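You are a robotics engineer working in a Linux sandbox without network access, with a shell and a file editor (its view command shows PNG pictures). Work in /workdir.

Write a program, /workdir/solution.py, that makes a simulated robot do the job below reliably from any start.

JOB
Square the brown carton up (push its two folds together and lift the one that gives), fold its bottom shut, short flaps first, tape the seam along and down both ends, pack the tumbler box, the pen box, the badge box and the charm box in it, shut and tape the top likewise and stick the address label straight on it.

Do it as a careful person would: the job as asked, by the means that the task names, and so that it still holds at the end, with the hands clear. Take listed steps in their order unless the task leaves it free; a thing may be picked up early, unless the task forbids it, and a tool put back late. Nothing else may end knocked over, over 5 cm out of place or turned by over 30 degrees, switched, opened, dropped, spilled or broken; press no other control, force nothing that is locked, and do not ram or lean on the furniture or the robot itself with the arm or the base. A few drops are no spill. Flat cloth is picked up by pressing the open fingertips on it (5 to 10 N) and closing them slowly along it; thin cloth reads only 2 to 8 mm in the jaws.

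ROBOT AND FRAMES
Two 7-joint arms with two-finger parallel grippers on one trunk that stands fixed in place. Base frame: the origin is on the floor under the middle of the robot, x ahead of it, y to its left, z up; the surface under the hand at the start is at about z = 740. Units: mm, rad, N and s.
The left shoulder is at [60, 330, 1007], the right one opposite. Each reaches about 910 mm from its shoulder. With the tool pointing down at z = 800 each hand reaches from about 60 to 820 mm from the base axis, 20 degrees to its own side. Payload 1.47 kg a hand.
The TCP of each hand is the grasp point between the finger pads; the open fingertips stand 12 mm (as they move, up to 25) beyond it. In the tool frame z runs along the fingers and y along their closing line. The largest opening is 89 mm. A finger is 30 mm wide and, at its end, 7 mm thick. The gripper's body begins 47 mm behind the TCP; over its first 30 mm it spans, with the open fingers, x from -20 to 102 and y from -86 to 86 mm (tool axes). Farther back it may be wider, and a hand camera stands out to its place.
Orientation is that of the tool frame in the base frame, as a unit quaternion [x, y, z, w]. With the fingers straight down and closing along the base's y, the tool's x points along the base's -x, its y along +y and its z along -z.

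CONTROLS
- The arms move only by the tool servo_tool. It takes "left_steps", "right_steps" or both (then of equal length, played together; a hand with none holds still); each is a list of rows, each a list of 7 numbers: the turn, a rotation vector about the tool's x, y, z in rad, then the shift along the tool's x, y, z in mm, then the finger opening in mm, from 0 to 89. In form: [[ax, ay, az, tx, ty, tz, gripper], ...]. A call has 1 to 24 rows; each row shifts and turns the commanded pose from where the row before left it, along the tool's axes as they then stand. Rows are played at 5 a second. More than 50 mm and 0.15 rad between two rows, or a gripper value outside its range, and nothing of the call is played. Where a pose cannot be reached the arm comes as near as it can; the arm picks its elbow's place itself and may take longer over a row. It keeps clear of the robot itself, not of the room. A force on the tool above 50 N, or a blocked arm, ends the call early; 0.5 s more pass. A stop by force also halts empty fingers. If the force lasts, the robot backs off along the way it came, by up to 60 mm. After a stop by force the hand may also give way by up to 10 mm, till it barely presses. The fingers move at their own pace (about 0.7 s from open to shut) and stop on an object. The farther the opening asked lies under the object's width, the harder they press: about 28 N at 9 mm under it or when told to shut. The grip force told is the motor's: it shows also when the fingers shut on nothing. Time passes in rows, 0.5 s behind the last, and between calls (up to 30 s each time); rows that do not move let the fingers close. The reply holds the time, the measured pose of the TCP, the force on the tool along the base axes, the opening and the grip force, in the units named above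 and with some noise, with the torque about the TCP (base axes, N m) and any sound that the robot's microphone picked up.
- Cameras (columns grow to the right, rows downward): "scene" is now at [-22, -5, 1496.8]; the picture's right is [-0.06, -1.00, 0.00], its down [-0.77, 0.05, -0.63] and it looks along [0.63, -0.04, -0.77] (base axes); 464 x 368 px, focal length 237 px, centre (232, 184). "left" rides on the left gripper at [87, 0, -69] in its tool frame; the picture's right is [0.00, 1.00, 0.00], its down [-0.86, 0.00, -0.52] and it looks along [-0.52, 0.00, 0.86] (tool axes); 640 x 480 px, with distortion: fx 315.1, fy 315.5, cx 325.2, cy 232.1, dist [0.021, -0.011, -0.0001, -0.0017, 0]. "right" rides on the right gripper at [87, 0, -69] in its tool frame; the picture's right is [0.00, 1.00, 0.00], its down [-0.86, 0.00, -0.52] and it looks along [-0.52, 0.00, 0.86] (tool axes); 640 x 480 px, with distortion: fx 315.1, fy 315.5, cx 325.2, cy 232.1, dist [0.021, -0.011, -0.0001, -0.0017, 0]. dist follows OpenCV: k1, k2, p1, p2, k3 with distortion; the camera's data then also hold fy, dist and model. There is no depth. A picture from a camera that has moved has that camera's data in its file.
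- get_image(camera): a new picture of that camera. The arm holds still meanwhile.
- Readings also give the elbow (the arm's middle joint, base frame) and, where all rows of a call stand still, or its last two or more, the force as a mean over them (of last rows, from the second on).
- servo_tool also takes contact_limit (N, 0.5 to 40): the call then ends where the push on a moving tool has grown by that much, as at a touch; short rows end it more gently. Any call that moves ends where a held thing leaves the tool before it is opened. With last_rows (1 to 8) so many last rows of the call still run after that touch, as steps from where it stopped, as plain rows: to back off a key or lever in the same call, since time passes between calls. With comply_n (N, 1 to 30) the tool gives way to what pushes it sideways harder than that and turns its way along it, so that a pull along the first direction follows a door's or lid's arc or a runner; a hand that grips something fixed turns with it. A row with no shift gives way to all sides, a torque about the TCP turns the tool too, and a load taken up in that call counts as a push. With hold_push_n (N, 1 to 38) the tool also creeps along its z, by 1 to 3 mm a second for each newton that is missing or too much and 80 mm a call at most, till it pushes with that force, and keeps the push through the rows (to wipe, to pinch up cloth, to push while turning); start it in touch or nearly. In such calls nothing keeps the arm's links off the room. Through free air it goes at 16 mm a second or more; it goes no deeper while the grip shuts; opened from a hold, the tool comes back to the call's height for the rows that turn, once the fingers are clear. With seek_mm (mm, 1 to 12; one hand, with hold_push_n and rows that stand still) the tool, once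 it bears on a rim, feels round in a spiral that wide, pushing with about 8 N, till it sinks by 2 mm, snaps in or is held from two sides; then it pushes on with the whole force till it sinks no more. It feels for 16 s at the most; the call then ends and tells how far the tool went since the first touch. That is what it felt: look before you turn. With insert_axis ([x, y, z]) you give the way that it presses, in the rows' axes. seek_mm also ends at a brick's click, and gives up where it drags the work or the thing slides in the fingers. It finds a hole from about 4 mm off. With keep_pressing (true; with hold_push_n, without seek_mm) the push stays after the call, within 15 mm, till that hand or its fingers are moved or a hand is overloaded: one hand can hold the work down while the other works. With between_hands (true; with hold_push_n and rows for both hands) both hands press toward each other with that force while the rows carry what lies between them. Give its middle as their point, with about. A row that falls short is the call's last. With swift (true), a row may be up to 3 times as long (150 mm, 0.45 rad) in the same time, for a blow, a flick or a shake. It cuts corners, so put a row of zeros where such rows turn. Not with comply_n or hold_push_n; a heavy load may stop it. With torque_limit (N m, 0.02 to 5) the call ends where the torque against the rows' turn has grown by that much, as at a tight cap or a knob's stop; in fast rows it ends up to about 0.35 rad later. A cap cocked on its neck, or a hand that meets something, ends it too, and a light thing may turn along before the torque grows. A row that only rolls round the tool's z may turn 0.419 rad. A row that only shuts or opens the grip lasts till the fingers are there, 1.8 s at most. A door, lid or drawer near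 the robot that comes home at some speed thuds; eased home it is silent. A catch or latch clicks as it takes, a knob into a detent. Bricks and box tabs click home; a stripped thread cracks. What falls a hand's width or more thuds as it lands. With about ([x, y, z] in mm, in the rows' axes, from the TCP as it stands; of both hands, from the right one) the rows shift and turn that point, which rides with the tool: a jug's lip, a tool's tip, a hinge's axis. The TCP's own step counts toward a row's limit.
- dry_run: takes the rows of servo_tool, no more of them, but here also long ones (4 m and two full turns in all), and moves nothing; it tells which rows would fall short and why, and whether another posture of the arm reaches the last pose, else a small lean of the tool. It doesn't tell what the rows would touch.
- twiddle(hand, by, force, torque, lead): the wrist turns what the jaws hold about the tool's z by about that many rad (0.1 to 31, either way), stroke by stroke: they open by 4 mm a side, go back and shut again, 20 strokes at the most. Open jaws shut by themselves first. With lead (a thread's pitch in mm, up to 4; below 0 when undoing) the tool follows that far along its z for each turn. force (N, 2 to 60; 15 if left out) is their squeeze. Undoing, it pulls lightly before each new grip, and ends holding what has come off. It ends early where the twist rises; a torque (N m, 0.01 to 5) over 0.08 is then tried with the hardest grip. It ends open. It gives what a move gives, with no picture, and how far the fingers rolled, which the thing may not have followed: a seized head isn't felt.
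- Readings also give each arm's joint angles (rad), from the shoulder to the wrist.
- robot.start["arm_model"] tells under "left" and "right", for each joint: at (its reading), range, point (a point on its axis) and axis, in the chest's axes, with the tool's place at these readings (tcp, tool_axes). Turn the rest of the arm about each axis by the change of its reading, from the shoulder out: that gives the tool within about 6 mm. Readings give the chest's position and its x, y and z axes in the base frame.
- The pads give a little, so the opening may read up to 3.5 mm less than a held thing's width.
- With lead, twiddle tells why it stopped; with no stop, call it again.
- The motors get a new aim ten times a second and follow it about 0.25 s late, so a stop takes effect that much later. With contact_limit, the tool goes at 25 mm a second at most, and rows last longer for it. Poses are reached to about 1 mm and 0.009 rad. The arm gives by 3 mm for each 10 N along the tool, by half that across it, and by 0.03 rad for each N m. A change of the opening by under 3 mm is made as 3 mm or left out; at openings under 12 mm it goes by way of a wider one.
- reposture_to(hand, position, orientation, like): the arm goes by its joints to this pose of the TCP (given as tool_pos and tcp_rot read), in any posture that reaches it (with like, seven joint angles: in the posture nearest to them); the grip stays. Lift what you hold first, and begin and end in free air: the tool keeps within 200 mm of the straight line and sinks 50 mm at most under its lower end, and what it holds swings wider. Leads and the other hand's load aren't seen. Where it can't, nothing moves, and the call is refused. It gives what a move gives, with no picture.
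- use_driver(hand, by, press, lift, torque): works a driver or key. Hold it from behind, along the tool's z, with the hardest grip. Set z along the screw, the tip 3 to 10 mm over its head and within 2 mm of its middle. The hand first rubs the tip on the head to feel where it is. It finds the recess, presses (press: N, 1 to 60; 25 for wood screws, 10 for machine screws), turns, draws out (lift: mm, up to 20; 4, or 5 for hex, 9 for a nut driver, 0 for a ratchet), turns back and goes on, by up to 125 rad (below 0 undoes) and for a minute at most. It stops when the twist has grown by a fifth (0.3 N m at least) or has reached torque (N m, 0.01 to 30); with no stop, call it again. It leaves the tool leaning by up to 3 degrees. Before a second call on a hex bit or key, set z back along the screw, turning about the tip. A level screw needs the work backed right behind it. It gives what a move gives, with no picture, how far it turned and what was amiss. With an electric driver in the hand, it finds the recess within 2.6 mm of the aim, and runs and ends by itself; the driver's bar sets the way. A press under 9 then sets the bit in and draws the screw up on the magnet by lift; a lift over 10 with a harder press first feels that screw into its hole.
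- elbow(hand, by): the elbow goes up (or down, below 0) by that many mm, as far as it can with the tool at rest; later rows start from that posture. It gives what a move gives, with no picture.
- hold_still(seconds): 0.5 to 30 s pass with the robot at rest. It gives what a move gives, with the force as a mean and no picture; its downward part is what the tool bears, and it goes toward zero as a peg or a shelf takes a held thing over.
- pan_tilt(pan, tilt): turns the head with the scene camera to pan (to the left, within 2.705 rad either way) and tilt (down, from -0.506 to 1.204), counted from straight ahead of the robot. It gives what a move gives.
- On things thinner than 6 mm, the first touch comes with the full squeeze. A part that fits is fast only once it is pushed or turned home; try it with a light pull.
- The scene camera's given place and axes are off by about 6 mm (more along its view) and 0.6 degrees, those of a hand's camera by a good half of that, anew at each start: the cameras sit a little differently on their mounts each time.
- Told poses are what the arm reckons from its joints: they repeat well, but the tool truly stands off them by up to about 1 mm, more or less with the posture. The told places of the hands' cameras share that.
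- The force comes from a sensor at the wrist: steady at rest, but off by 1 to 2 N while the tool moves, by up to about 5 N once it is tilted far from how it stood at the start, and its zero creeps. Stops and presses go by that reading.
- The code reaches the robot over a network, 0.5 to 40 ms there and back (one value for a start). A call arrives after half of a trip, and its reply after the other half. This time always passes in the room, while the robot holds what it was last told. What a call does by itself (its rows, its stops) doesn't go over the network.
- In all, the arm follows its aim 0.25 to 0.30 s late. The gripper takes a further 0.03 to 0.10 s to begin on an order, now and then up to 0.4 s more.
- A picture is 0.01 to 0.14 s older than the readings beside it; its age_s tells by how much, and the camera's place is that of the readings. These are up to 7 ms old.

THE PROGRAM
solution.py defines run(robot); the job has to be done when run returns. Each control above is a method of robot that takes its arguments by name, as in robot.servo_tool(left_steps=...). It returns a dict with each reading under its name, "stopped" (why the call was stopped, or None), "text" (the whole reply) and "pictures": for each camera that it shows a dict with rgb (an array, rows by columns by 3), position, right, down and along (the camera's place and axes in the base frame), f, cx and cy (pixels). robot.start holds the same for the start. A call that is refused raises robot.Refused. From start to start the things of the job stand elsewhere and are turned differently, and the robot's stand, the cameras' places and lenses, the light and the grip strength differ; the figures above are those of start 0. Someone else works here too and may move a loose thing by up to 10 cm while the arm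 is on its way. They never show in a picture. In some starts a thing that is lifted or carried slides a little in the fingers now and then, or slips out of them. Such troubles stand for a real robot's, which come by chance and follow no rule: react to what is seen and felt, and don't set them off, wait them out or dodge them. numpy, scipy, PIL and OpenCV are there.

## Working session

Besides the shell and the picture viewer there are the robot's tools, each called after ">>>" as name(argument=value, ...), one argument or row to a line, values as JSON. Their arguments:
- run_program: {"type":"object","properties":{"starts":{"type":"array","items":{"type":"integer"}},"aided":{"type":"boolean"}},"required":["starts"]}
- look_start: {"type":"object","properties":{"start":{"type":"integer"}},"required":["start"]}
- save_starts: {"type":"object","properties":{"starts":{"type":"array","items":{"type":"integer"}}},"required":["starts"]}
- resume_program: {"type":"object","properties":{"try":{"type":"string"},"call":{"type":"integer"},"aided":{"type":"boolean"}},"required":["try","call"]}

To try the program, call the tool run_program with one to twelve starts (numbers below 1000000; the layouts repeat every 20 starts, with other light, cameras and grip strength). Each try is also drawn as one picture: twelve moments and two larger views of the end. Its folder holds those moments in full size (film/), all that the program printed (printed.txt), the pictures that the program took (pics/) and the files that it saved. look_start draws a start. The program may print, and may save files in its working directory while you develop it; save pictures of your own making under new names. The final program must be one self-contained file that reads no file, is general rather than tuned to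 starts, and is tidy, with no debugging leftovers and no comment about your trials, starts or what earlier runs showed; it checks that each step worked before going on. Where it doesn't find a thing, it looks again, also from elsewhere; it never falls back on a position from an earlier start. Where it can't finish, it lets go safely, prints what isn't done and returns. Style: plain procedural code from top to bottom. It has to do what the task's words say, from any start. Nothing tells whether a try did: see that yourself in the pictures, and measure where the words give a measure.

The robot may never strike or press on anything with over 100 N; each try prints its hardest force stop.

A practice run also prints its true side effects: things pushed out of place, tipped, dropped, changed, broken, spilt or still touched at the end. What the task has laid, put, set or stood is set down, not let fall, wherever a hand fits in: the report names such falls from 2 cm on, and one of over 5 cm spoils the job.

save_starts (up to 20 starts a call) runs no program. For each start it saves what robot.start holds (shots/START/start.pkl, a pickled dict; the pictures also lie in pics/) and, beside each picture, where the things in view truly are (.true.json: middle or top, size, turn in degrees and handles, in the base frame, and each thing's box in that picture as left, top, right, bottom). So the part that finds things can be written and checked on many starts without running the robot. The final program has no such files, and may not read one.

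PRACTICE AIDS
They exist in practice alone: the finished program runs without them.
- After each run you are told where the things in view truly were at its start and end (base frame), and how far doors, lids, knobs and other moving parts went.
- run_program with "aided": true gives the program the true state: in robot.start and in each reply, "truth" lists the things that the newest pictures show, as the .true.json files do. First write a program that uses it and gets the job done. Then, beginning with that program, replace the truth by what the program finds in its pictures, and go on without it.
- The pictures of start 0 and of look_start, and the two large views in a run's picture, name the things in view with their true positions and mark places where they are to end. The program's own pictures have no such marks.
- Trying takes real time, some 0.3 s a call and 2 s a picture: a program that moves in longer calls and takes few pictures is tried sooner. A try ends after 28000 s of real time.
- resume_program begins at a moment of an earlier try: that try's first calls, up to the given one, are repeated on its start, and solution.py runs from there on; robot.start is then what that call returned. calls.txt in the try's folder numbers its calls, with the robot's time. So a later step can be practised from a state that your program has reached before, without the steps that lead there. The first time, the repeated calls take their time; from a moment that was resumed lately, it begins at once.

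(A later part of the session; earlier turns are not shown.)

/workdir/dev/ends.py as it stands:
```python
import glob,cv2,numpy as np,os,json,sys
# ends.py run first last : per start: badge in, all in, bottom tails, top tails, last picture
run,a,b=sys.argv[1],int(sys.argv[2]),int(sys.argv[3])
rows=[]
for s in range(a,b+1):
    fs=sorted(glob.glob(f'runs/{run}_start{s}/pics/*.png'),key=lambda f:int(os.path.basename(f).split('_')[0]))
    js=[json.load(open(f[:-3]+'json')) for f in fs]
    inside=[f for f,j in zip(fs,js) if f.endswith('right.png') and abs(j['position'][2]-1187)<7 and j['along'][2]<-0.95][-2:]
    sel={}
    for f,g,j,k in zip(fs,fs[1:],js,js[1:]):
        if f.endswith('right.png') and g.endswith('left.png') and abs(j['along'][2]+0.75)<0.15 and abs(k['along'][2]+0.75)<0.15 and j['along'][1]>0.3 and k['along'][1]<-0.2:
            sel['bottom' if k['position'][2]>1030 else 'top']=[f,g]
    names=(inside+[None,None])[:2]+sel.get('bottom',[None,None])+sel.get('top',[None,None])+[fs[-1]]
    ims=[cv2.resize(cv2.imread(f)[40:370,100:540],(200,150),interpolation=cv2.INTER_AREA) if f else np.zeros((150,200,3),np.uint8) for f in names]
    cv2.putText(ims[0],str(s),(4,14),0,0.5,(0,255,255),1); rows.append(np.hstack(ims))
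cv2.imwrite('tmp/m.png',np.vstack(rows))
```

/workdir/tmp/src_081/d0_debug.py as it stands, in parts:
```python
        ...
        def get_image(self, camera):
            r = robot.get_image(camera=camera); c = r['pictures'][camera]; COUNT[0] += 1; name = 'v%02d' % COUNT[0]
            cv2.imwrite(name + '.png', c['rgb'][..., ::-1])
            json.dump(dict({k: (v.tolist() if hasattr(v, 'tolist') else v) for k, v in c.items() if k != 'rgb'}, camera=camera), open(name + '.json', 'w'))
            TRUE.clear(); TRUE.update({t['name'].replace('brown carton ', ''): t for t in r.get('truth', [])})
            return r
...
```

View /workdir/tmp/e.png

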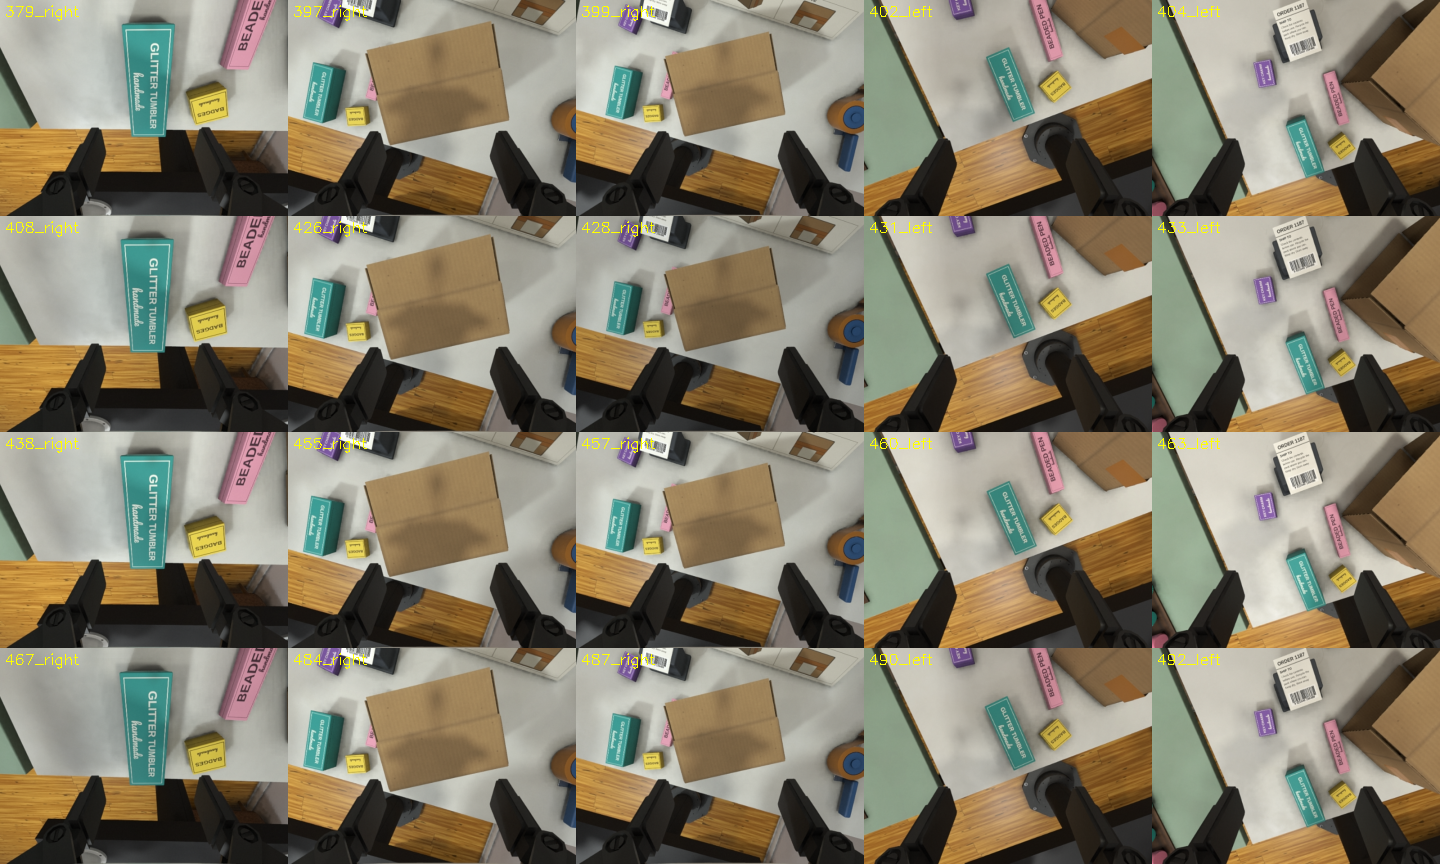

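```bash
cd /workdir; cmp solution.py tmp/solution_089.py && echo same; python3 dev/ends.py 089 1045 1056; cat runs/089_start1054/printed.txt | head -30; grep -n "^def " src/p5_carton.py
```

```text
same
Stopped: the tumbler box could not be packed. Not done: packing the boxes, folding the top, taping the top, sticking the label on.
9:def fixed_things():
13:def erecting_pose(carton, hand, angle, squeeze, sink=0):
28:def erecting_path(carton, hand):
34:def squeeze_pose(hand, place, turn, roll, pitch, half):
42:def squeezing_path(hand, stages):
48:def air_place():
52:def standing_stages(place, turn):
60:def swivelling_stages(place, turn, grip=136):
67:def flipping_stages(place, turn):
75:def room_at_work_place():
86:def choose_work_place():
97:def tube_of(carton):
101:def room_for_erecting(carton):
106:def can_erect(carton, margin):
113:def dragging_paths(way):
130:def plan_drag(carton):
151:def line_up_carton():
171:def lying_form(angle):
178:def raise_fold(carton):
194:def square_up():
223:def persist(step, *arguments):
237:def turn_carton(stages_from, form):
256:def release_carton():
263:def find_carton():
269:def open_form(height, filling):
274:def stand_carton():
283:def flip_carton():
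291:def pitched(outward, pitch):
296:def fold_short_flaps(top):
316:def edge_pose(hand, top, angle, lift=0):
325:def fold_long_flaps(top):
343:def folded_form(top, angle=52):
351:def fold_flaps(top):
360:def centre_carton(top):
```

```bash
cd /workdir; cat src/p8_run.py; sed -n '/^def flip_carton/,/^def [a-z_]*(/p' src/p5_carton.py
```

```text
# ---------------------------------------------------------------- the job

def let_go():
    """Sets down whatever is still held and takes both hands away."""
    if state.get('carton held'):
        move({hand: [shifted(aim(hand), (TABLE + 60 - aim(hand)[0][2]) * Z)] for hand in HANDS}, contact_limit=5)
        release_carton()
    if 'gun home' in state and 'gun' not in things:
        lay_gun_down()
    for hand in HANDS:
        if len(state['load'][hand]):
            lower(hand, shifted(aim(hand), (TABLE + 50 - aim(hand)[0][2]) * Z))
            release(hand, reading(hand, 'width') + 12)
        back_off(hand, raised(hand, aim(hand), 1020))
        park(hand)


def run(robot):
    begin(robot)
    steps = [('finding the things', survey), ('choosing a place to work', choose_work_place),
             ('squaring the carton up', square_up), ('standing it on its top flaps', stand_carton),
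             ('folding the bottom', fold_flaps, INVERTED), ('taping the bottom', tape_seam, INVERTED),
             ('turning the carton over', flip_carton), ('packing the boxes', pack_boxes),
             ('folding the top', fold_flaps, UPRIGHT), ('taping the top', tape_seam, UPRIGHT),
             ('sticking the label on', stick_label)]
    try:
        while steps:
            steps[0][1](*steps[0][2:])
            steps.pop(0)
        print('The carton is packed, taped and labelled.')
    except Exception as trouble:
        print('Stopped: %s. Not done: %s.' % (trouble, ', '.join(step[0] for step in steps)))
    try:
        let_go()
    except Exception as trouble:
        print('The hands could not be parked: %s.' % trouble)
def flip_carton():
    keep_work_room()
    persist(turn_carton, flipping_stages, open_form(188, 60))
    find_carton()


# ---------------------------------------------------------------- folding the flaps

def pitched(outward, pitch):
```

View /workdir/tmp/m.png

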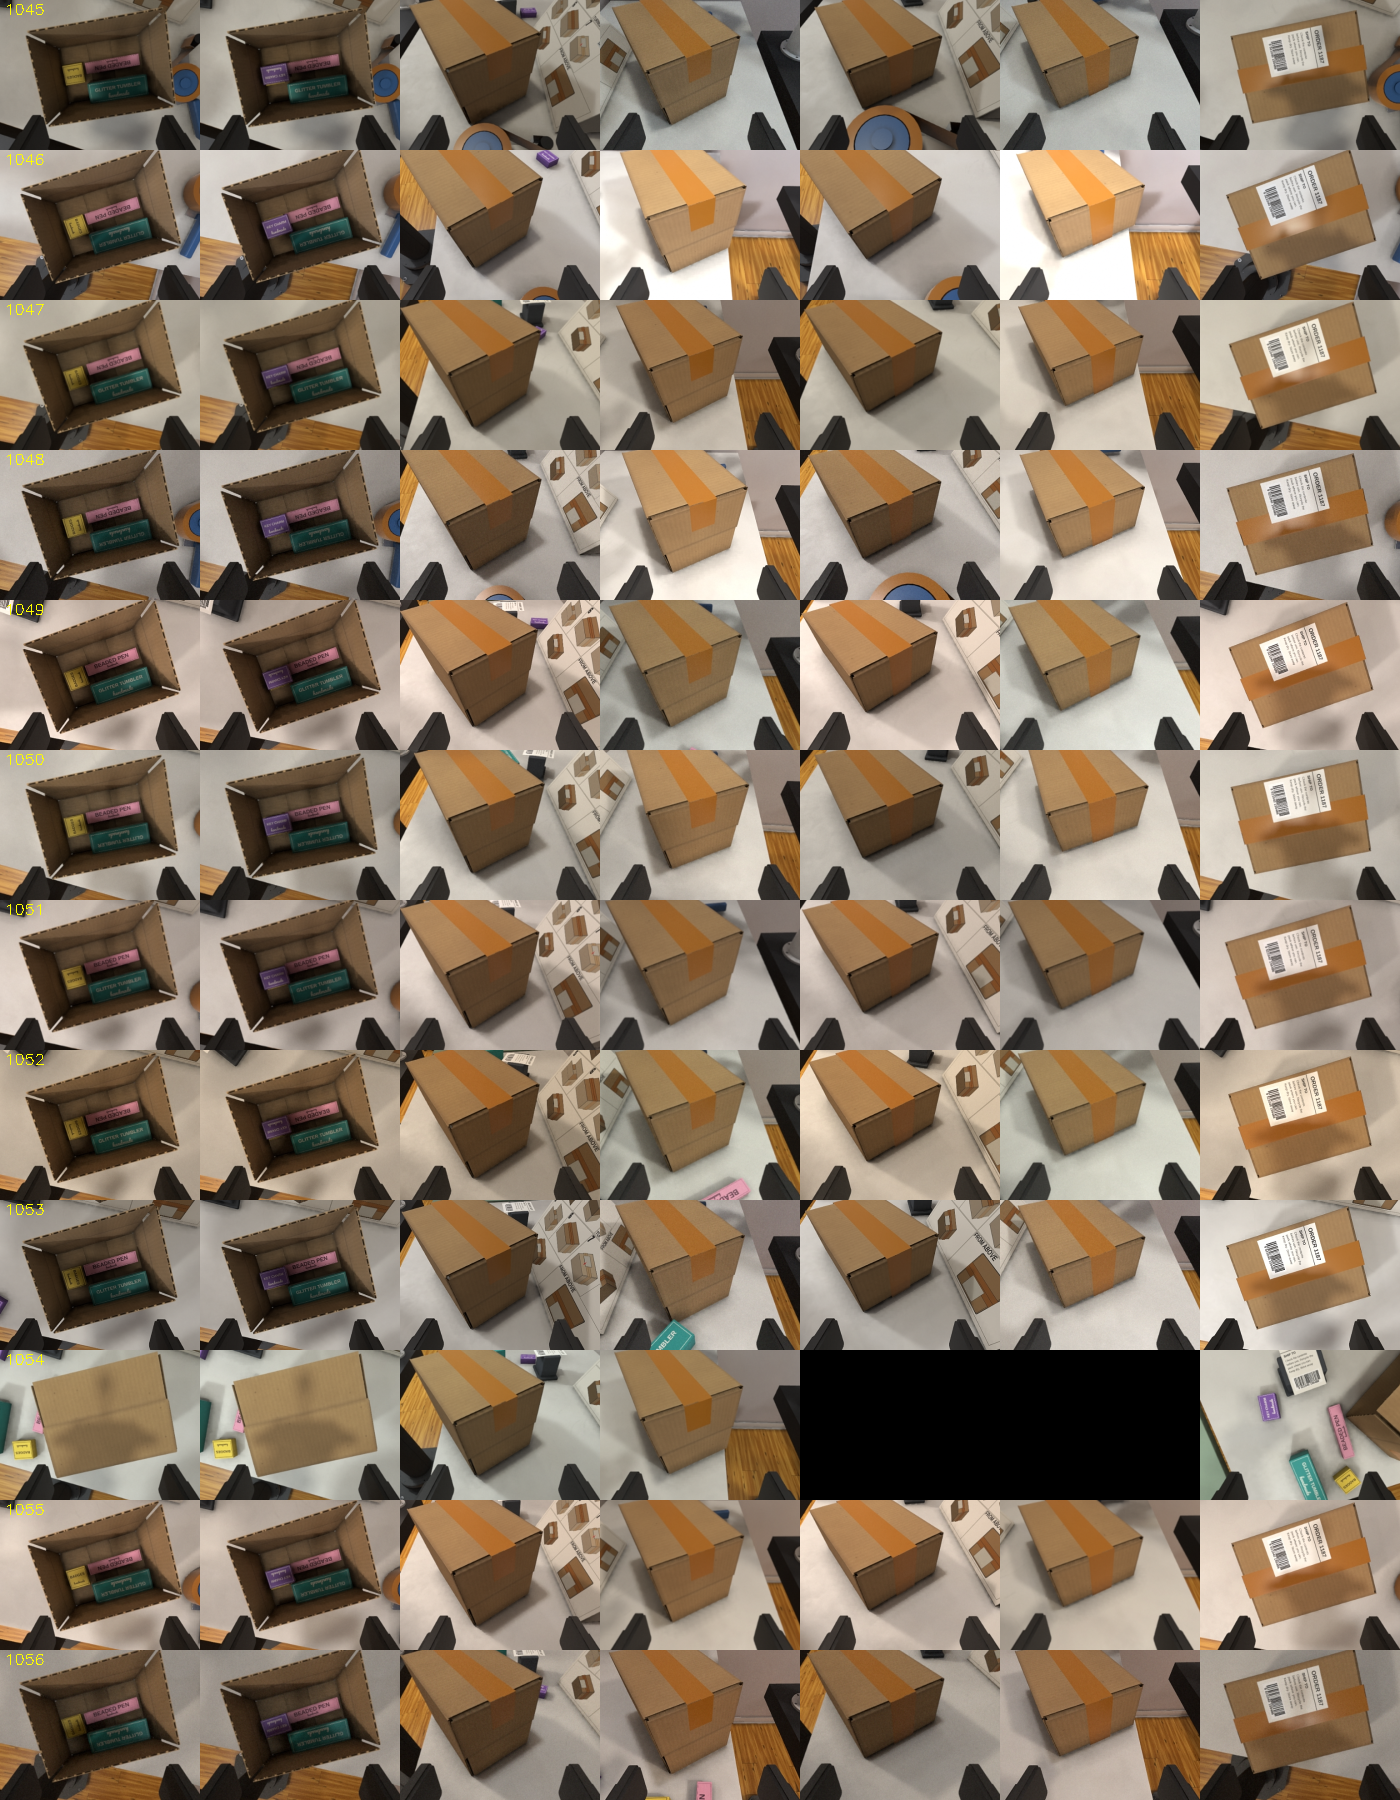

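```bash
cd /workdir; sed -n '30,100p;220,290p' src/p5_carton.py
```

```text
    first = erecting_pose(carton, hand, 2, -10)
    return [shifted(first, 50 * Z), first] + path


def squeeze_pose(hand, place, turn, roll, pitch, half):
    """The open fingertips bear on an end wall, half from the place; roll is about the line between the hands."""
    outward = SIDE[hand] * heading(turn)
    up = spin(heading(turn), roll) @ Z
    axes = frame(-outward * cos(pitch) - up * sin(pitch), up)
    return place + half * outward - 22.5 * axes[:, 2] + 12 * np.sign(pitch) * (up - axes[:, 0]), axes, 45


def squeezing_path(hand, stages):
    """A hand's whole way: from beside the carton, through the stages, and off it again."""
    first, last = (shifted(squeeze_pose(hand, *stage, 150), 15 * Z) for stage in (stages[0], stages[-1]))
    return [first, *[squeeze_pose(hand, *stage, 115) for stage in stages], last]


def air_place():
    return point(state['work place'] + [-35, 10, 0], TABLE + 215)


def standing_stages(place, turn):
    """A quarter turn that stands the lying tube on its top flaps; it is gripped 29.5 mm off its middle."""
    goal = point(state['work place'] + 29.5 * heading(STAND_TURN - 90) - 20 * X, TABLE + 136)
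    return ([(point(place, TABLE + height), turn, -40, 25) for height in (118, 190)]
            + [(air_place(), STAND_TURN, roll, 25) for roll in (-40, -10, 20, 50)]
            + [(goal + height * Z, STAND_TURN, 50, 25) for height in (60, 0)])


def swivelling_stages(place, turn, grip=136):
    """Turns the standing carton to the heading in which both arms can work on it."""
    pitch = 35 if stretch('right', squeeze_pose('right', point(place, TABLE + grip + 15), turn, 0, 35, 150)) < 700 else 55
    return [(point(at, TABLE + grip + height), toward, 0, pitch) for at, height, toward in (
        (place, 0, turn), (place, 30, turn), (state['work place'], 30, WORK_TURN), (state['work place'], 0, WORK_TURN))]


def flipping_stages(place, turn):
    """A half turn from the top flaps onto the taped bottom."""
    goal = point(state['work place'], TABLE + 73)
    return ([(point(place, TABLE + height), turn, 180, -35) for height in (116, 166)]
            + [(air_place(), 100, roll, np.interp(roll, [0, 40, 140, 180], [35, 20, -20, -35])) for roll in range(180, -1, -10)]
            + [(goal + height * Z, WORK_TURN, 0, 35) for height in (80, 0)])


def room_at_work_place():
    """Points that the carton and the hands take up low over the table at the work place."""
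    place = state['work place']
    flip = flipping_stages(place, WORK_TURN)
    ends = [flip[0], flip[-1], standing_stages(place, WORK_TURN)[-1]]
    hands = swept([squeeze_pose(hand, *stage, half) for hand in HANDS for stage in ends for half in (115, 150)])
    return np.vstack([hands, points_of(block(place, WORK_TURN, (LENGTH + 20, WIDTH + 20, 187))),
                      points_of(block(place - 20 * X, STAND_TURN, (LENGTH + 20, WIDTH + 20, 187))),
                      points_of(block(air_place(), 100, (LENGTH, 160, 30))) + 35 * Z])


def choose_work_place():
    costs = {}
    for x in range(470, 571, 10):
        for y in range(-260, -149, 10):
            state['work place'] = point((x, y), TABLE)
            room = gaps(room_at_work_place(), fixed_things()).min()
            too_far = stretch('right', squeeze_pose('right', point((x, y), INVERTED + 50), WORK_TURN, 0, 42, 150)) - 690
            costs[x, y] = np.hypot(x - 505, y + 230) + 10 * max(0, 25 - room, too_far, state['table'][0] + 125 - x)
    state['work place'] = point(min(costs, key=costs.get), TABLE)


def tube_of(carton):
    return carton['at'] - 95 * heading(carton['turn'])


    things['carton'] = block(found['at'], found['turn'], sizes[0])


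def persist(step, *arguments):
    """Runs a step on the carton. If it fails with the carton standing, looks at it anew and runs the step again."""
    for attempts_left in (2, 1, 0):
        try:
            return step(*arguments)
        except RuntimeError as trouble:
            if not attempts_left or state.get('carton held'):
                raise
            print('A step is tried again: %s.' % trouble)
        for hand in HANDS:
            back_off(hand, shifted(aim(hand), 100 * Z))
        find_carton()


def turn_carton(stages_from, form):
    """Squeezes the carton between both hands, carries it through the stages and sets it down."""
    def pose_of(hand, stage, half=115, height=0):
        return shifted(squeeze_pose(hand, *stage, half), height * Z)
    stages = stages_from(things['carton']['at'], things['carton']['turn'])
    for hand in HANDS:
        insist(travel(hand, *squeezing_path(hand, stages)))
    stopped = both(pose_of, (stages[0], 140)) or both(pose_of, (stages[0],), step=4)
    if stopped or min(SIDE[hand] * force(hand) @ heading(stages[0][1]) for hand in HANDS) < 7:
        release_carton()
        raise RuntimeError('the hands found no hold on the carton')
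    state['carton held'] = True
    insist(both(pose_of, *[(stage,) for stage in stages[1:-1]], (stages[-1], 115, 18), step=20, twist=5))
    both(pose_of, (stages[-1], 115, -4), step=2, contact_limit=4)
    release_carton()
    state['carton forms'] = [form]
    things['carton'] = block(*stages[-1][:2], form[0])


def release_carton():
    line = unit(point(aim('left')[0] - aim('right')[0], 0))
    for distance, step in ((14, 3), (22, 20)):
        move({hand: [shifted(aim(hand), distance * SIDE[hand] * line)] for hand in HANDS}, step=step)
    state['carton held'] = False


def find_carton():
    view = find('carton')
    things['carton']['turn'] = WORK_TURN + wrap(things['carton']['turn'] - WORK_TURN, 180)
    return view


def open_form(height, filling):
    """The carton with its upper flaps standing; what shows inside it, up to the height filling, does not count."""
    return (LENGTH, WIDTH, height), [(cuboid((LENGTH - 6, WIDTH - 6, height)), 1), (cuboid((LENGTH - 7, WIDTH - 7, filling)), 0)]


def stand_carton():
    keep_work_room()
    persist(turn_carton, standing_stages, open_form(271, 0))
    things['carton']['at'] = state['work place'] - 20 * X
    persist(turn_carton, swivelling_stages, open_form(271, 0))
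    find_carton()
    true_up_camera()


def flip_carton():
    keep_work_room()
    persist(turn_carton, flipping_stages, open_form(188, 60))
    find_carton()


# ---------------------------------------------------------------- folding the flaps
```

```bash
cd /workdir; sed -n '235,285p' runs/089_start1054/calls.txt | cut -c1-200; ls runs/089_start1054/pics | grep png | tr '\n' ' ' | cut -c1-3000
```

```text
235 496.7 s servo_tool
236 502.2 s servo_tool
237 505.9 s servo_tool
238 508.4 s servo_tool
239 510.0 s servo_tool
240 510.9 s servo_tool
241 512.5 s servo_tool
242 515.9 s reposture_to
243 516.8 s servo_tool
244 522.3 s servo_tool
245 523.8 s servo_tool
246 523.8 s get_image
247 526.2 s servo_tool
248 526.2 s get_image
249 530.3 s servo_tool
250 533.5 s servo_tool
251 533.5 s get_image
252 539.6 s servo_tool
253 539.6 s dry_run
254 539.6 s get_image
255 541.4 s servo_tool
256 544.0 s servo_tool
257 545.5 s servo_tool
258 546.7 s servo_tool
259 547.8 s servo_tool
260 549.0 s servo_tool
261 549.0 s dry_run
262 551.9 s servo_tool
263 554.7 s servo_tool
264 555.6 s servo_tool
265 557.8 s servo_tool
266 559.3 s servo_tool
267 559.4 s get_image
268 562.9 s servo_tool
269 568.9 s servo_tool
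270 568.9 s dry_run
271 568.9 s get_image
272 571.5 s servo_tool
273 573.8 s servo_tool
274 574.5 s servo_tool
275 576.7 s servo_tool
276 579.2 s servo_tool
277 579.3 s get_image
278 580.3 s servo_tool
279 580.3 s get_image
280 583.9 s servo_tool
281 587.1 s servo_tool
282 587.1 s get_image
283 589.2 s servo_tool
284 589.2 s get_image
285 596.4 s servo_tool
000_left.png 000_right.png 000_scene.png 004_scene.png 007_right.png 009_right.png 012_left.png 014_left.png 034_right.png 053_right.png 055_right.png 079_right.png 081_left.png 116_right.png 118_right.png 120_right.png 160_right.png 174_right.png 179_right.png 236_right.png 255_right.png 259_right.png 261_right.png 263_left.png 265_left.png 287_right.png 289_right.png 292_left.png 295_left.png 309_left.png 313_right.png 320_right.png 322_right.png 325_left.png 327_left.png 330_left.png 345_left.png 349_right.png 367_right.png 369_right.png 372_left.png 374_left.png 379_right.png 397_right.png 399_right.png 402_left.png 404_left.png 408_right.png 426_right.png 428_right.png 431_left.png 433_left.png 438_right.png 455_right.png 457_right.png 460_left.png 463_left.png 467_right.png 484_right.png 487_right.png 490_left.png 492_left.png 
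```

```bash
cd /workdir; sed -n '195,262p' runs/089_start1054/calls.txt | awk '{printf "%s:%s:%s  ", $1,$2,$4}'; echo; ls runs/089_start1054/film; cat dev/mont.py | head -20; P=runs/089_start1054/pics; python3 dev/mont.py tmp/m.png 4 0.6 0 $P/236_right.png $P/255_right.png $P/259_right.png $P/261_right.png $P/263_left.png $P/265_left.png $P/287_right.png $P/289_right.png $P/292_left.png $P/295_left.png $P/309_left.png $P/313_right.png
```

```text
195:420.3:servo_tool  196:421.5:servo_tool  197:422.2:servo_tool  198:423.4:servo_tool  199:424.5:servo_tool  200:424.5:get_image  201:425.5:servo_tool  202:427.1:servo_tool  203:430.2:servo_tool  204:432.6:reposture_to  205:434.9:reposture_to  206:435.9:servo_tool  207:435.9:dry_run  208:437.7:servo_tool  209:440.1:servo_tool  210:442.9:servo_tool  211:444.2:servo_tool  212:445.4:servo_tool  213:446.3:servo_tool  214:448.1:servo_tool  215:450.0:servo_tool  216:455.0:servo_tool  217:455.0:get_image  218:461.4:servo_tool  219:463.9:servo_tool  220:463.9:get_image  221:467.3:servo_tool  222:467.3:get_image  223:470.4:servo_tool  224:470.4:get_image  225:473.2:servo_tool  226:473.2:get_image  227:478.1:reposture_to  228:479.8:servo_tool  229:479.9:dry_run  230:485.2:servo_tool  231:485.4:dry_run  232:486.1:servo_tool  233:488.6:servo_tool  234:491.4:servo_tool  235:496.7:servo_tool  236:502.2:servo_tool  237:505.9:servo_tool  238:508.4:servo_tool  239:510.0:servo_tool  240:510.9:servo_tool  241:512.5:servo_tool  242:515.9:reposture_to  243:516.8:servo_tool  244:522.3:servo_tool  245:523.8:servo_tool  246:523.8:get_image  247:526.2:servo_tool  248:526.2:get_image  249:530.3:servo_tool  250:533.5:servo_tool  251:533.5:get_image  252:539.6:servo_tool  253:539.6:dry_run  254:539.6:get_image  255:541.4:servo_tool  256:544.0:servo_tool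  257:545.5:servo_tool  258:546.7:servo_tool  259:547.8:servo_tool  260:549.0:servo_tool  261:549.0:dry_run  262:551.9:servo_tool  
00_0s.png
01_21s.png
02_75s.png
03_102s.png
04_164s.png
05_207s.png
06_296s.png
07_371s.png
08_516s.png
09_640s.png
10_836s.png
11_898s.png
import sys,cv2,numpy as np,os
# usage: mont.py out cols scale flip files...
out,cols,sc,flip=sys.argv[1],int(sys.argv[2]),float(sys.argv[3]),int(sys.argv[4])
ims=[]
for f in sys.argv[5:]:
    a=cv2.imread(f)
    if flip and a.shape[1]==640: a=a[::-1,::-1].copy()
    a=cv2.resize(a,(int(640*sc),int(480*sc)),interpolation=cv2.INTER_CUBIC if sc>1 else cv2.INTER_AREA)
    cv2.putText(a,os.path.basename(f)[:-4],(4,16),0,0.5,(0,255,255),1)
    ims.append(a)
while len(ims)%cols: ims.append(np.zeros_like(ims[0]))
cv2.imwrite(out,np.vstack([np.hstack(ims[i:i+cols]) for i in range(0,len(ims),cols)]))
```

View /workdir/tmp/m.png

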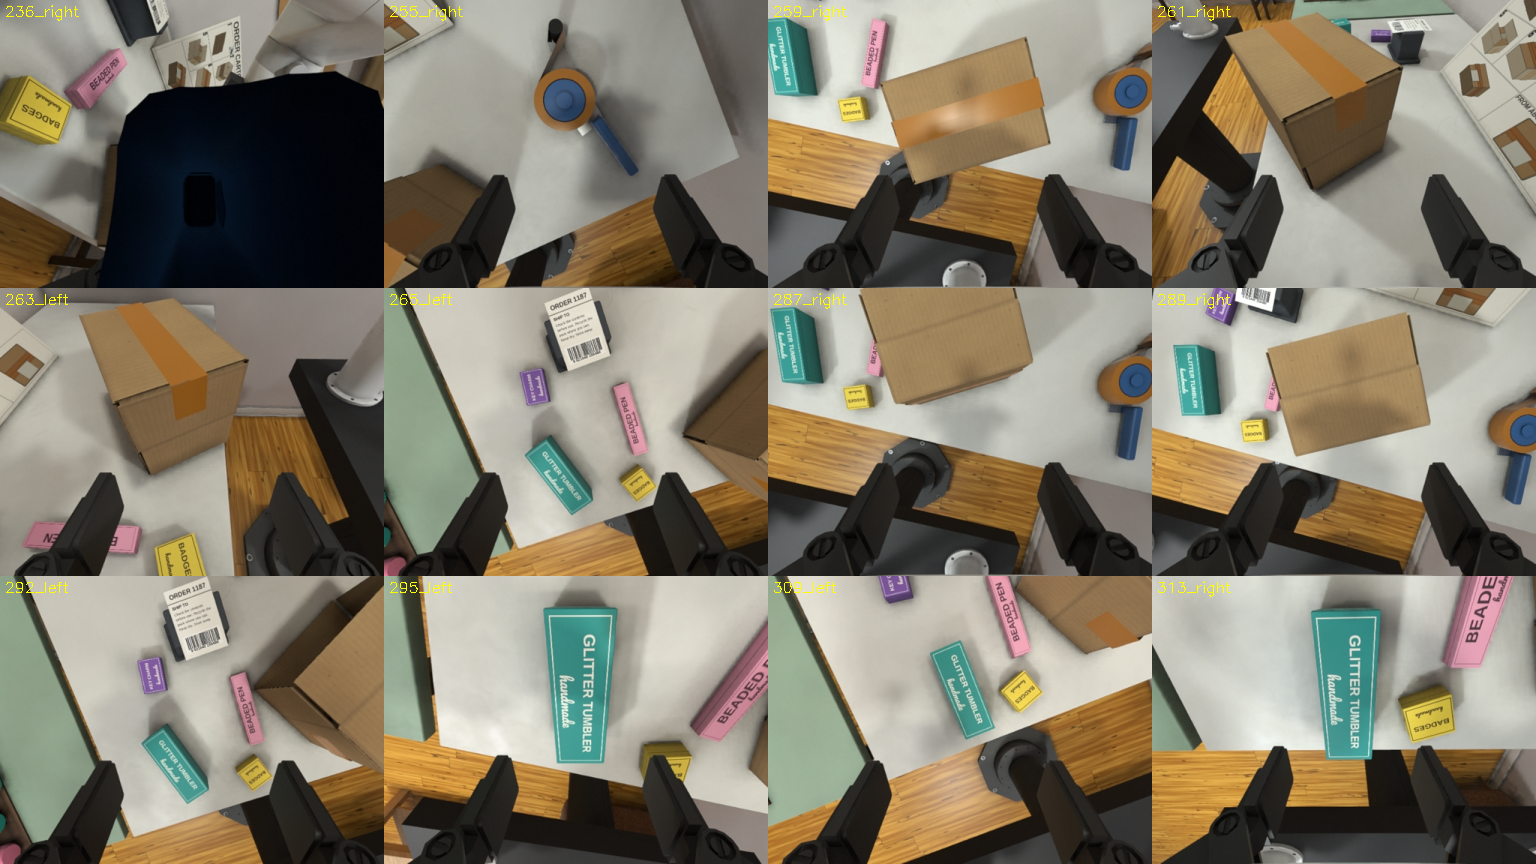

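View /workdir/runs/089_start1054/film.png

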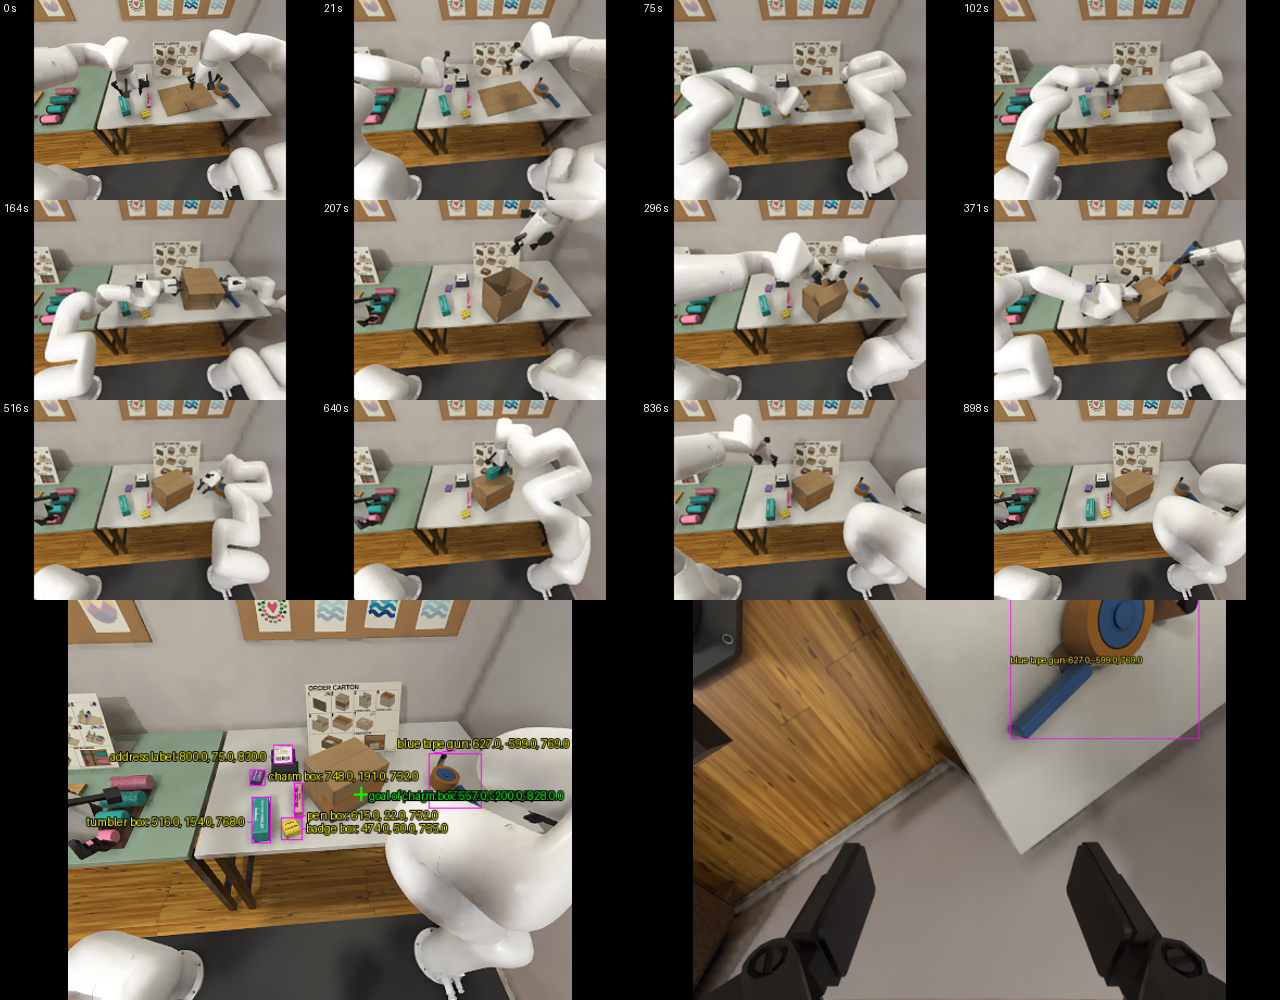

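```bash
cd /workdir; cat > solution.py <<'E'
def run(robot):
    s = robot.start
    for k in ('left_tool_pos','right_tool_pos','left_contact_force','right_contact_force','left_torque','right_torque','stopped'):
        print(k, s.get(k))
    for c in ('scene','left','right'):
        robot.get_image(camera=c)
E
for s in 1053 1055 1056; do grep -n "" runs/089_start$s/calls.txt | awk '{print $2,$4}' | awk 'NR>1{d=$1-p; printf "%s:%.1f ", substr($2,1,3), d} {p=$1}' | grep -o "dry:0.[0-9] ser:[0-9.]* ser:[0-9.]* ser:[0-9.]* ser:5.[0-9] ser:5.[0-9] ser:[0-9.]* ser:[0-9.]* ser:[0-9.]* ser:[0-9.]*"; done
```

```text
dry:0.1 ser:0.8 ser:2.0 ser:5.4 ser:5.4 ser:5.4 ser:0.8 ser:2.0 ser:1.5 ser:1.9
dry:0.1 ser:0.8 ser:2.4 ser:5.4 ser:5.3 ser:5.9 ser:1.3 ser:1.5 ser:1.5 ser:1.0
dry:0.1 ser:0.8 ser:1.9 ser:5.5 ser:5.9 ser:5.7 ser:2.3 ser:1.6 ser:0.9 ser:3.9
```

>>> resume_program(
  try="089_start1054",
  call=237,
)

```text
start 1054: the program ran to its end; ended at 512 s after 3 calls; force stops 0; side effects: oc carton right is still touched; oc carton left is still touched; picture: runs/090_start1054/film.png
truly, at the start (base frame, mm): brown carton middle [606.0, -194.0, 742.0], turned -78.0 degrees; tumbler box middle [556.0, 203.0, 768.0], turned -163.0 degrees; brown carton inside top [562.0, -203.0, 828.0], turned -78.0 degrees; pen box middle [615.0, 22.0, 752.0], turned -1.0 degrees; badge box middle [474.0, 50.0, 755.0], turned 110.0 degrees; charm box middle [748.0, 191.0, 752.0], turned -9.0 degrees; address label middle [800.0, 75.0, 830.0], turned -90.0 degrees; brown carton front bottom flap middle [514.0, -214.0, 742.0], turned to 0.0 degrees (shut 90.0, open 0.0); brown carton left bottom flap middle [510.0, -178.0, 749.0], turned to 0.0 degrees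 (shut 90.0, open 0.0); brown carton back bottom flap middle [549.0, -380.0, 752.0], turned to 0.0 degrees (shut 90.0, open 0.0); brown carton left wall middle [599.0, -160.0, 749.0], turned to 2.0 degrees (shut 90.0, open 0.0); brown carton back wall middle [641.0, -361.0, 752.0], turned to 178.0 degrees (shut 90.0, open 0.0); brown carton left top flap middle [687.0, -141.0, 749.0], turned to 0.0 degrees (shut 90.0, open 0.0); brown carton front top flap middle [698.0, -175.0, 742.0], turned to 0.0 degrees (shut 90.0, open 0.0); brown carton back top flap middle [733.0, -341.0, 752.0], turned to 0.0 degrees (shut 90.0, open 0.0); label block middle [800.0, 75.0, 785.0], turned -90.0 degrees
truly, at the end (base frame, mm): brown carton middle [596.0, -151.0, 1009.0], turned -64.0 degrees; tumbler box middle [556.0, 203.0, 768.0], turned -163.0 degrees; brown carton inside top [592.0, -172.0, 914.0], turned -64.0 degrees; pen box middle [615.0, 22.0, 752.0], turned -1.0 degrees; badge box middle [474.0, 50.0, 755.0], turned 110.0 degrees; charm box middle [748.0, 191.0, 752.0], turned -9.0 degrees; address label middle [800.0, 75.0, 830.0], turned -90.0 degrees; brown carton left wall middle [504.0, -77.0, 919.0], turned to 89.4 degrees (shut 90.0, open 0.0); brown carton right wall middle [611.0, -292.0, 960.0], turned to 89.4 degrees (shut 90.0, open 0.0); brown carton right top flap middle [541.0, -317.0, 1011.0], turned to -0.0 degrees (shut 90.0, open 0.0); brown carton left top flap middle [434.0, -103.0, 970.0], turned to 0.0 degrees (shut 90.0, open 0.0); brown carton left bottom flap middle [559.0, -102.0, 900.0], turned to 89.9 degrees (shut 90.0, open 0.0); brown carton right bottom flap middle [628.0, -241.0, 926.0], turned to 89.9 degrees (shut 90.0, open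 0.0); brown carton back wall middle [518.0, -219.0, 869.0], turned to 90.6 degrees (shut 90.0, open 0.0); brown carton back bottom flap middle [577.0, -188.0, 875.0], turned to 90.2 degrees (shut 90.0, open 0.0); brown carton front bottom flap middle [616.0, -154.0, 946.0], turned to 90.1 degrees (shut 90.0, open 0.0)
truly, parts that move: brown carton front bottom flap turns from 90 (shut) to 0 (open) degrees: 0 at the start, -0.1 to 90.3 on the way, 90.1 at the end; brown carton left bottom flap turns from 90 (shut) to 0 (open) degrees: 0 at the start, 0 to 105.3 on the way, 89.9 at the end; brown carton back bottom flap turns from 90 (shut) to 0 (open) degrees: 0 at the start, 0 to 90.3 on the way, 90.2 at the end; brown carton left wall turns from 90 (shut) to 0 (open) degrees: 2 at the start, 2 to 130.8 on the way, 89.4 at the end; brown carton back wall turns from 90 (shut) to 0 (open) degrees: 178 at the start, 49.2 to 178 on the way, 90.6 at the end; brown carton left top flap turns from 90 (shut) to 0 (open) degrees: 0 at the start, 0 to 0 on the way, 0 at the end; brown carton front top flap turns from 90 (shut) to 0 (open) degrees: 0 at the start, -0.3 to 1.3 on the way, 0.4 at the end; brown carton back top flap turns from 90 (shut) to 0 (open) degrees: 0 at the start, 0 to 2.1 on the way, 1.3 at the end
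left_tool_pos [482.9, -95.8, 922.2]
right_tool_pos [597.1, -320.9, 986.6]
left_contact_force [-7.8, 22.0, -3.9]
right_contact_force [8.7, -22.0, 2.0]
left_torque [-0.64, -0.32, 0.3]
right_torque [0.02, 0.17, 0.22]
stopped None
```

```bash
cd /workdir; cp tmp/solution_089.py solution.py; cat src/p3_find.py
```

```text
# ---------------------------------------------------------------- finding things

BOXES = {'tumbler box': (160, 56, 56), 'pen box': (155, 32, 24), 'badge box': (56, 56, 30), 'charm box': (70, 48, 24)}
FLAT = (410, 272, 13)
LENGTH, WIDTH = 247, 177
LABEL = (114, 76)


def solid(size):
    return size, [(cuboid(size), 1)]


def forms_of(name):
    """The ways in which a thing can show, each a size and a shape."""
    if name == 'carton':
        return state['carton forms']
    if name == 'gun':
        hub = np.array([np.array([33.5, 12, 57]) + 36 * heading(angle) for angle in range(0, 360, 15)])
        plate = np.array([(-42, -26, 60), (68, -27, 60), (150, 50, 60), (-42, 32, 60)])
        roll_up = [(cuboid((123, 19, 31), (-87, -13), 16), 1), (hub, 1)]
        plate_up = [(cuboid((123, 19, 31), (-87, 15), 12), 1), (hub * [1, -1, 1], 1), (plate, 0)]
        on_edge = [(cuboid((123, 31, 22), foot=8), 1)]       # the handle alone
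        return [((310, 126, 60), shape) for shape in ([roll_up, plate_up, on_edge] if 'gun home' in state else [roll_up])]
    if name == 'label block':
        return [((117, 104, 92), [(cuboid((58, 96, 89)), 1), (cuboid((76, 116, 12)), 1), (cuboid((117, 78, 0), foot=90), 0)])]
    a, b, c = BOXES[name]
    return [solid(size) for size in dict.fromkeys([(a, b, c), (a, c, b), (b, c, a)])]


def spot(view, name):
    """The best match of a thing in a picture as a block, or None."""
    sizes, shapes = zip(*forms_of(name))
    turns = range(0, 360 if name == 'gun' else 180, 45)
    places = blobs(view, name, sizes[0][2] / 2)[:{'gun': 3, 'label block': 6}.get(name, 1)]
    matches = [match(view, name, shapes, place, turns) for place in places]
    if name == 'carton' and name in things:
        matches.append(match(view, name, shapes, things[name]['at'], [things[name]['turn']]))
    matches = [found for found in matches if found['seen'] > 0.15 and on_table(found['at'])]
    if not matches:
        return None
    best = max(matches, key=lambda found: found['sum'] * found['seen'])
    return dict(block(best['at'], best['turn'], sizes[best['shape']]), form=best['shape'],
                clear=best['whole'] and best['seen'] > 0.7)


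def viewpoint(target, distance, side, tilt):
    """The pose from which the hand's camera sees a target, a little above its picture's middle."""
    axes = frame(heading(side) * sin(tilt + 24) - Z * cos(tilt + 24), heading(side))
    return target - distance * (heading(side) * sin(tilt) - Z * cos(tilt)) - axes @ CAMERA_AT, axes, 89


def look(hand, target, distance, tilt=0, aside=0):
    """A picture from as near to that tilt as the arm and the things around allow."""
    side = bearing(target - shoulder(hand)) + aside
    tilts = [*range(tilt, 60, 5), *range(tilt - 5, -30, -5)]
    poses = [viewpoint(target, distance + more, side, other) for more in (0, 80) for other in tilts]
    for pose in poses:
        if 300 < stretch(hand, pose) < 680 and clearance([pose], others()) > 30:
            make_way(hand, pose)
            travel(hand, pose)
            break
    return picture(hand)


def make_way(hand, *poses):
    """Parks the other hand if it is near these poses and not at work."""
    other = HANDS[hand == 'left']
    forearm = np.linspace(aim(other)[0], reading(other, 'elbow'), 6)
    near = min(np.linalg.norm(forearm - pose[0], axis=1).min() for pose in poses) < 400
    if near and np.linalg.norm(force(other)) < 5:
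        park(other)


def nearer_hand(place):
    """Never the left one while it holds the carton down."""
    return 'left' if place[1] > -60 and force('left')[2] < 12 else 'right'


def search_places():
    near, left = state['table']
    return [np.array([near + x, left - y, TABLE]) for y in (230, 600, 970) for x in (400, 150)]


def find(name):
    """Looks where a thing was last, then where the head camera shows it, then all over the table."""
    height = forms_of(name)[0][0][2]
    distance, tilt = {'carton': (400 if height < 50 else 310, 0), 'label block': (280, 25)}.get(name, (330, 0))
    for target in ([things[name]['at']] if name in things else []) + [None] + search_places():
        if target is None:
            found = spot(picture('scene'), name)
            if not found:
                continue
            target = found['at']
        for aside in (0, 0, 50, -50):
            view = look(nearer_hand(target), point(target, TABLE + height), distance, tilt, aside)
            found = spot(view, name)
            if not found:
                break
            if found['clear']:
                things[name] = found
                if np.linalg.norm(found['at'] - target) < 60:
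                    return view
            target = found['at']
    raise RuntimeError('the %s was not found' % name)


def find_flat_carton():
    """Its heading points to the fold that lies 170 mm from the slot in the upper layer."""
    state['carton forms'] = [solid(FLAT)]
    view = find('carton')
    carton = things['carton']
    along, across = heading(carton['turn']), heading(carton['turn'] + 90)
    lines = np.array([[carton['at'] + 12 * Z + a * along + b * across for b in np.r_[-128:-58:4, 58:128:4]]
                      for a in np.r_[-47:-22, 23:48]])
    light = sample(view, view['value'], lines).mean(1).reshape(2, -1)
    darkness = 1 - light.min(1) / np.median(light, axis=1)
    carton['turn'] = 90 + wrap(carton['turn'] + 180 * (darkness[0] > darkness[1]) - 90)


def true_up_camera():
    """Two looks at the carton from opposite sides tell how far the right camera sits off its given place."""
    carton, places = things['carton'], []
    for aside in (90, -90):
        found = spot(look('right', carton['at'] + carton['size'][2] * Z, 300, 0, aside), 'carton')
        places += [found['at']] if found and found['clear'] else []
    if len(places) == 2 and np.linalg.norm(places[1] - places[0]) < 25:
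        state['camera_error']['right'] += measured('right')[1].T @ (places[1] - places[0]) / 2
        carton['at'] = np.mean(places, axis=0)


def look_at_boxes():
    near, left = state['table']
    return look('left', np.array([near + 290, left - 280, TABLE]), 430)


def review_boxes():
    """Whether a box on the table shows elsewhere than where it was last seen; such a one is found anew."""
    view = look_at_boxes()
    seen = {name: spot(view, name) for name in BOXES if name in things}
    moved = {name: found for name, found in seen.items()
             if found and found['clear'] and np.linalg.norm(found['at'] - things[name]['at']) > 15}
    things.update(moved)
    for name in moved:
        find(name)
    return bool(moved)


def survey():
    """Finds the table and all that stands on it."""
    for hand in HANDS:
        park(hand)
    view = picture('scene')
    near, left = state['table'] = find_table(view)
    state['fixtures'] = [block((near + 660 + step / 2, left - 620), 0, (400 - step, 460, 45 + 1.4 * step))
                         for step in range(0, 170, 32)]       # the poster that leans at the back
    state['fixtures'].append(block((500, left - 1365), 0, (2000, 200, 1000)))        # the wall on the right
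    state['carton forms'] = [solid(FLAT)]
    for name in ('carton', 'gun', 'label block', *BOXES):
        found = spot(view, name)
        if found:
            things[name] = found
    find('gun')
    state['gun home'] = things['gun']
    find_flat_carton()
    find('label block')
    view = look_at_boxes()
    for name in BOXES:
        found = spot(view, name)
        if found and found['clear'] and found['form'] == 0:
            things[name] = found
        else:
            find(name)
```

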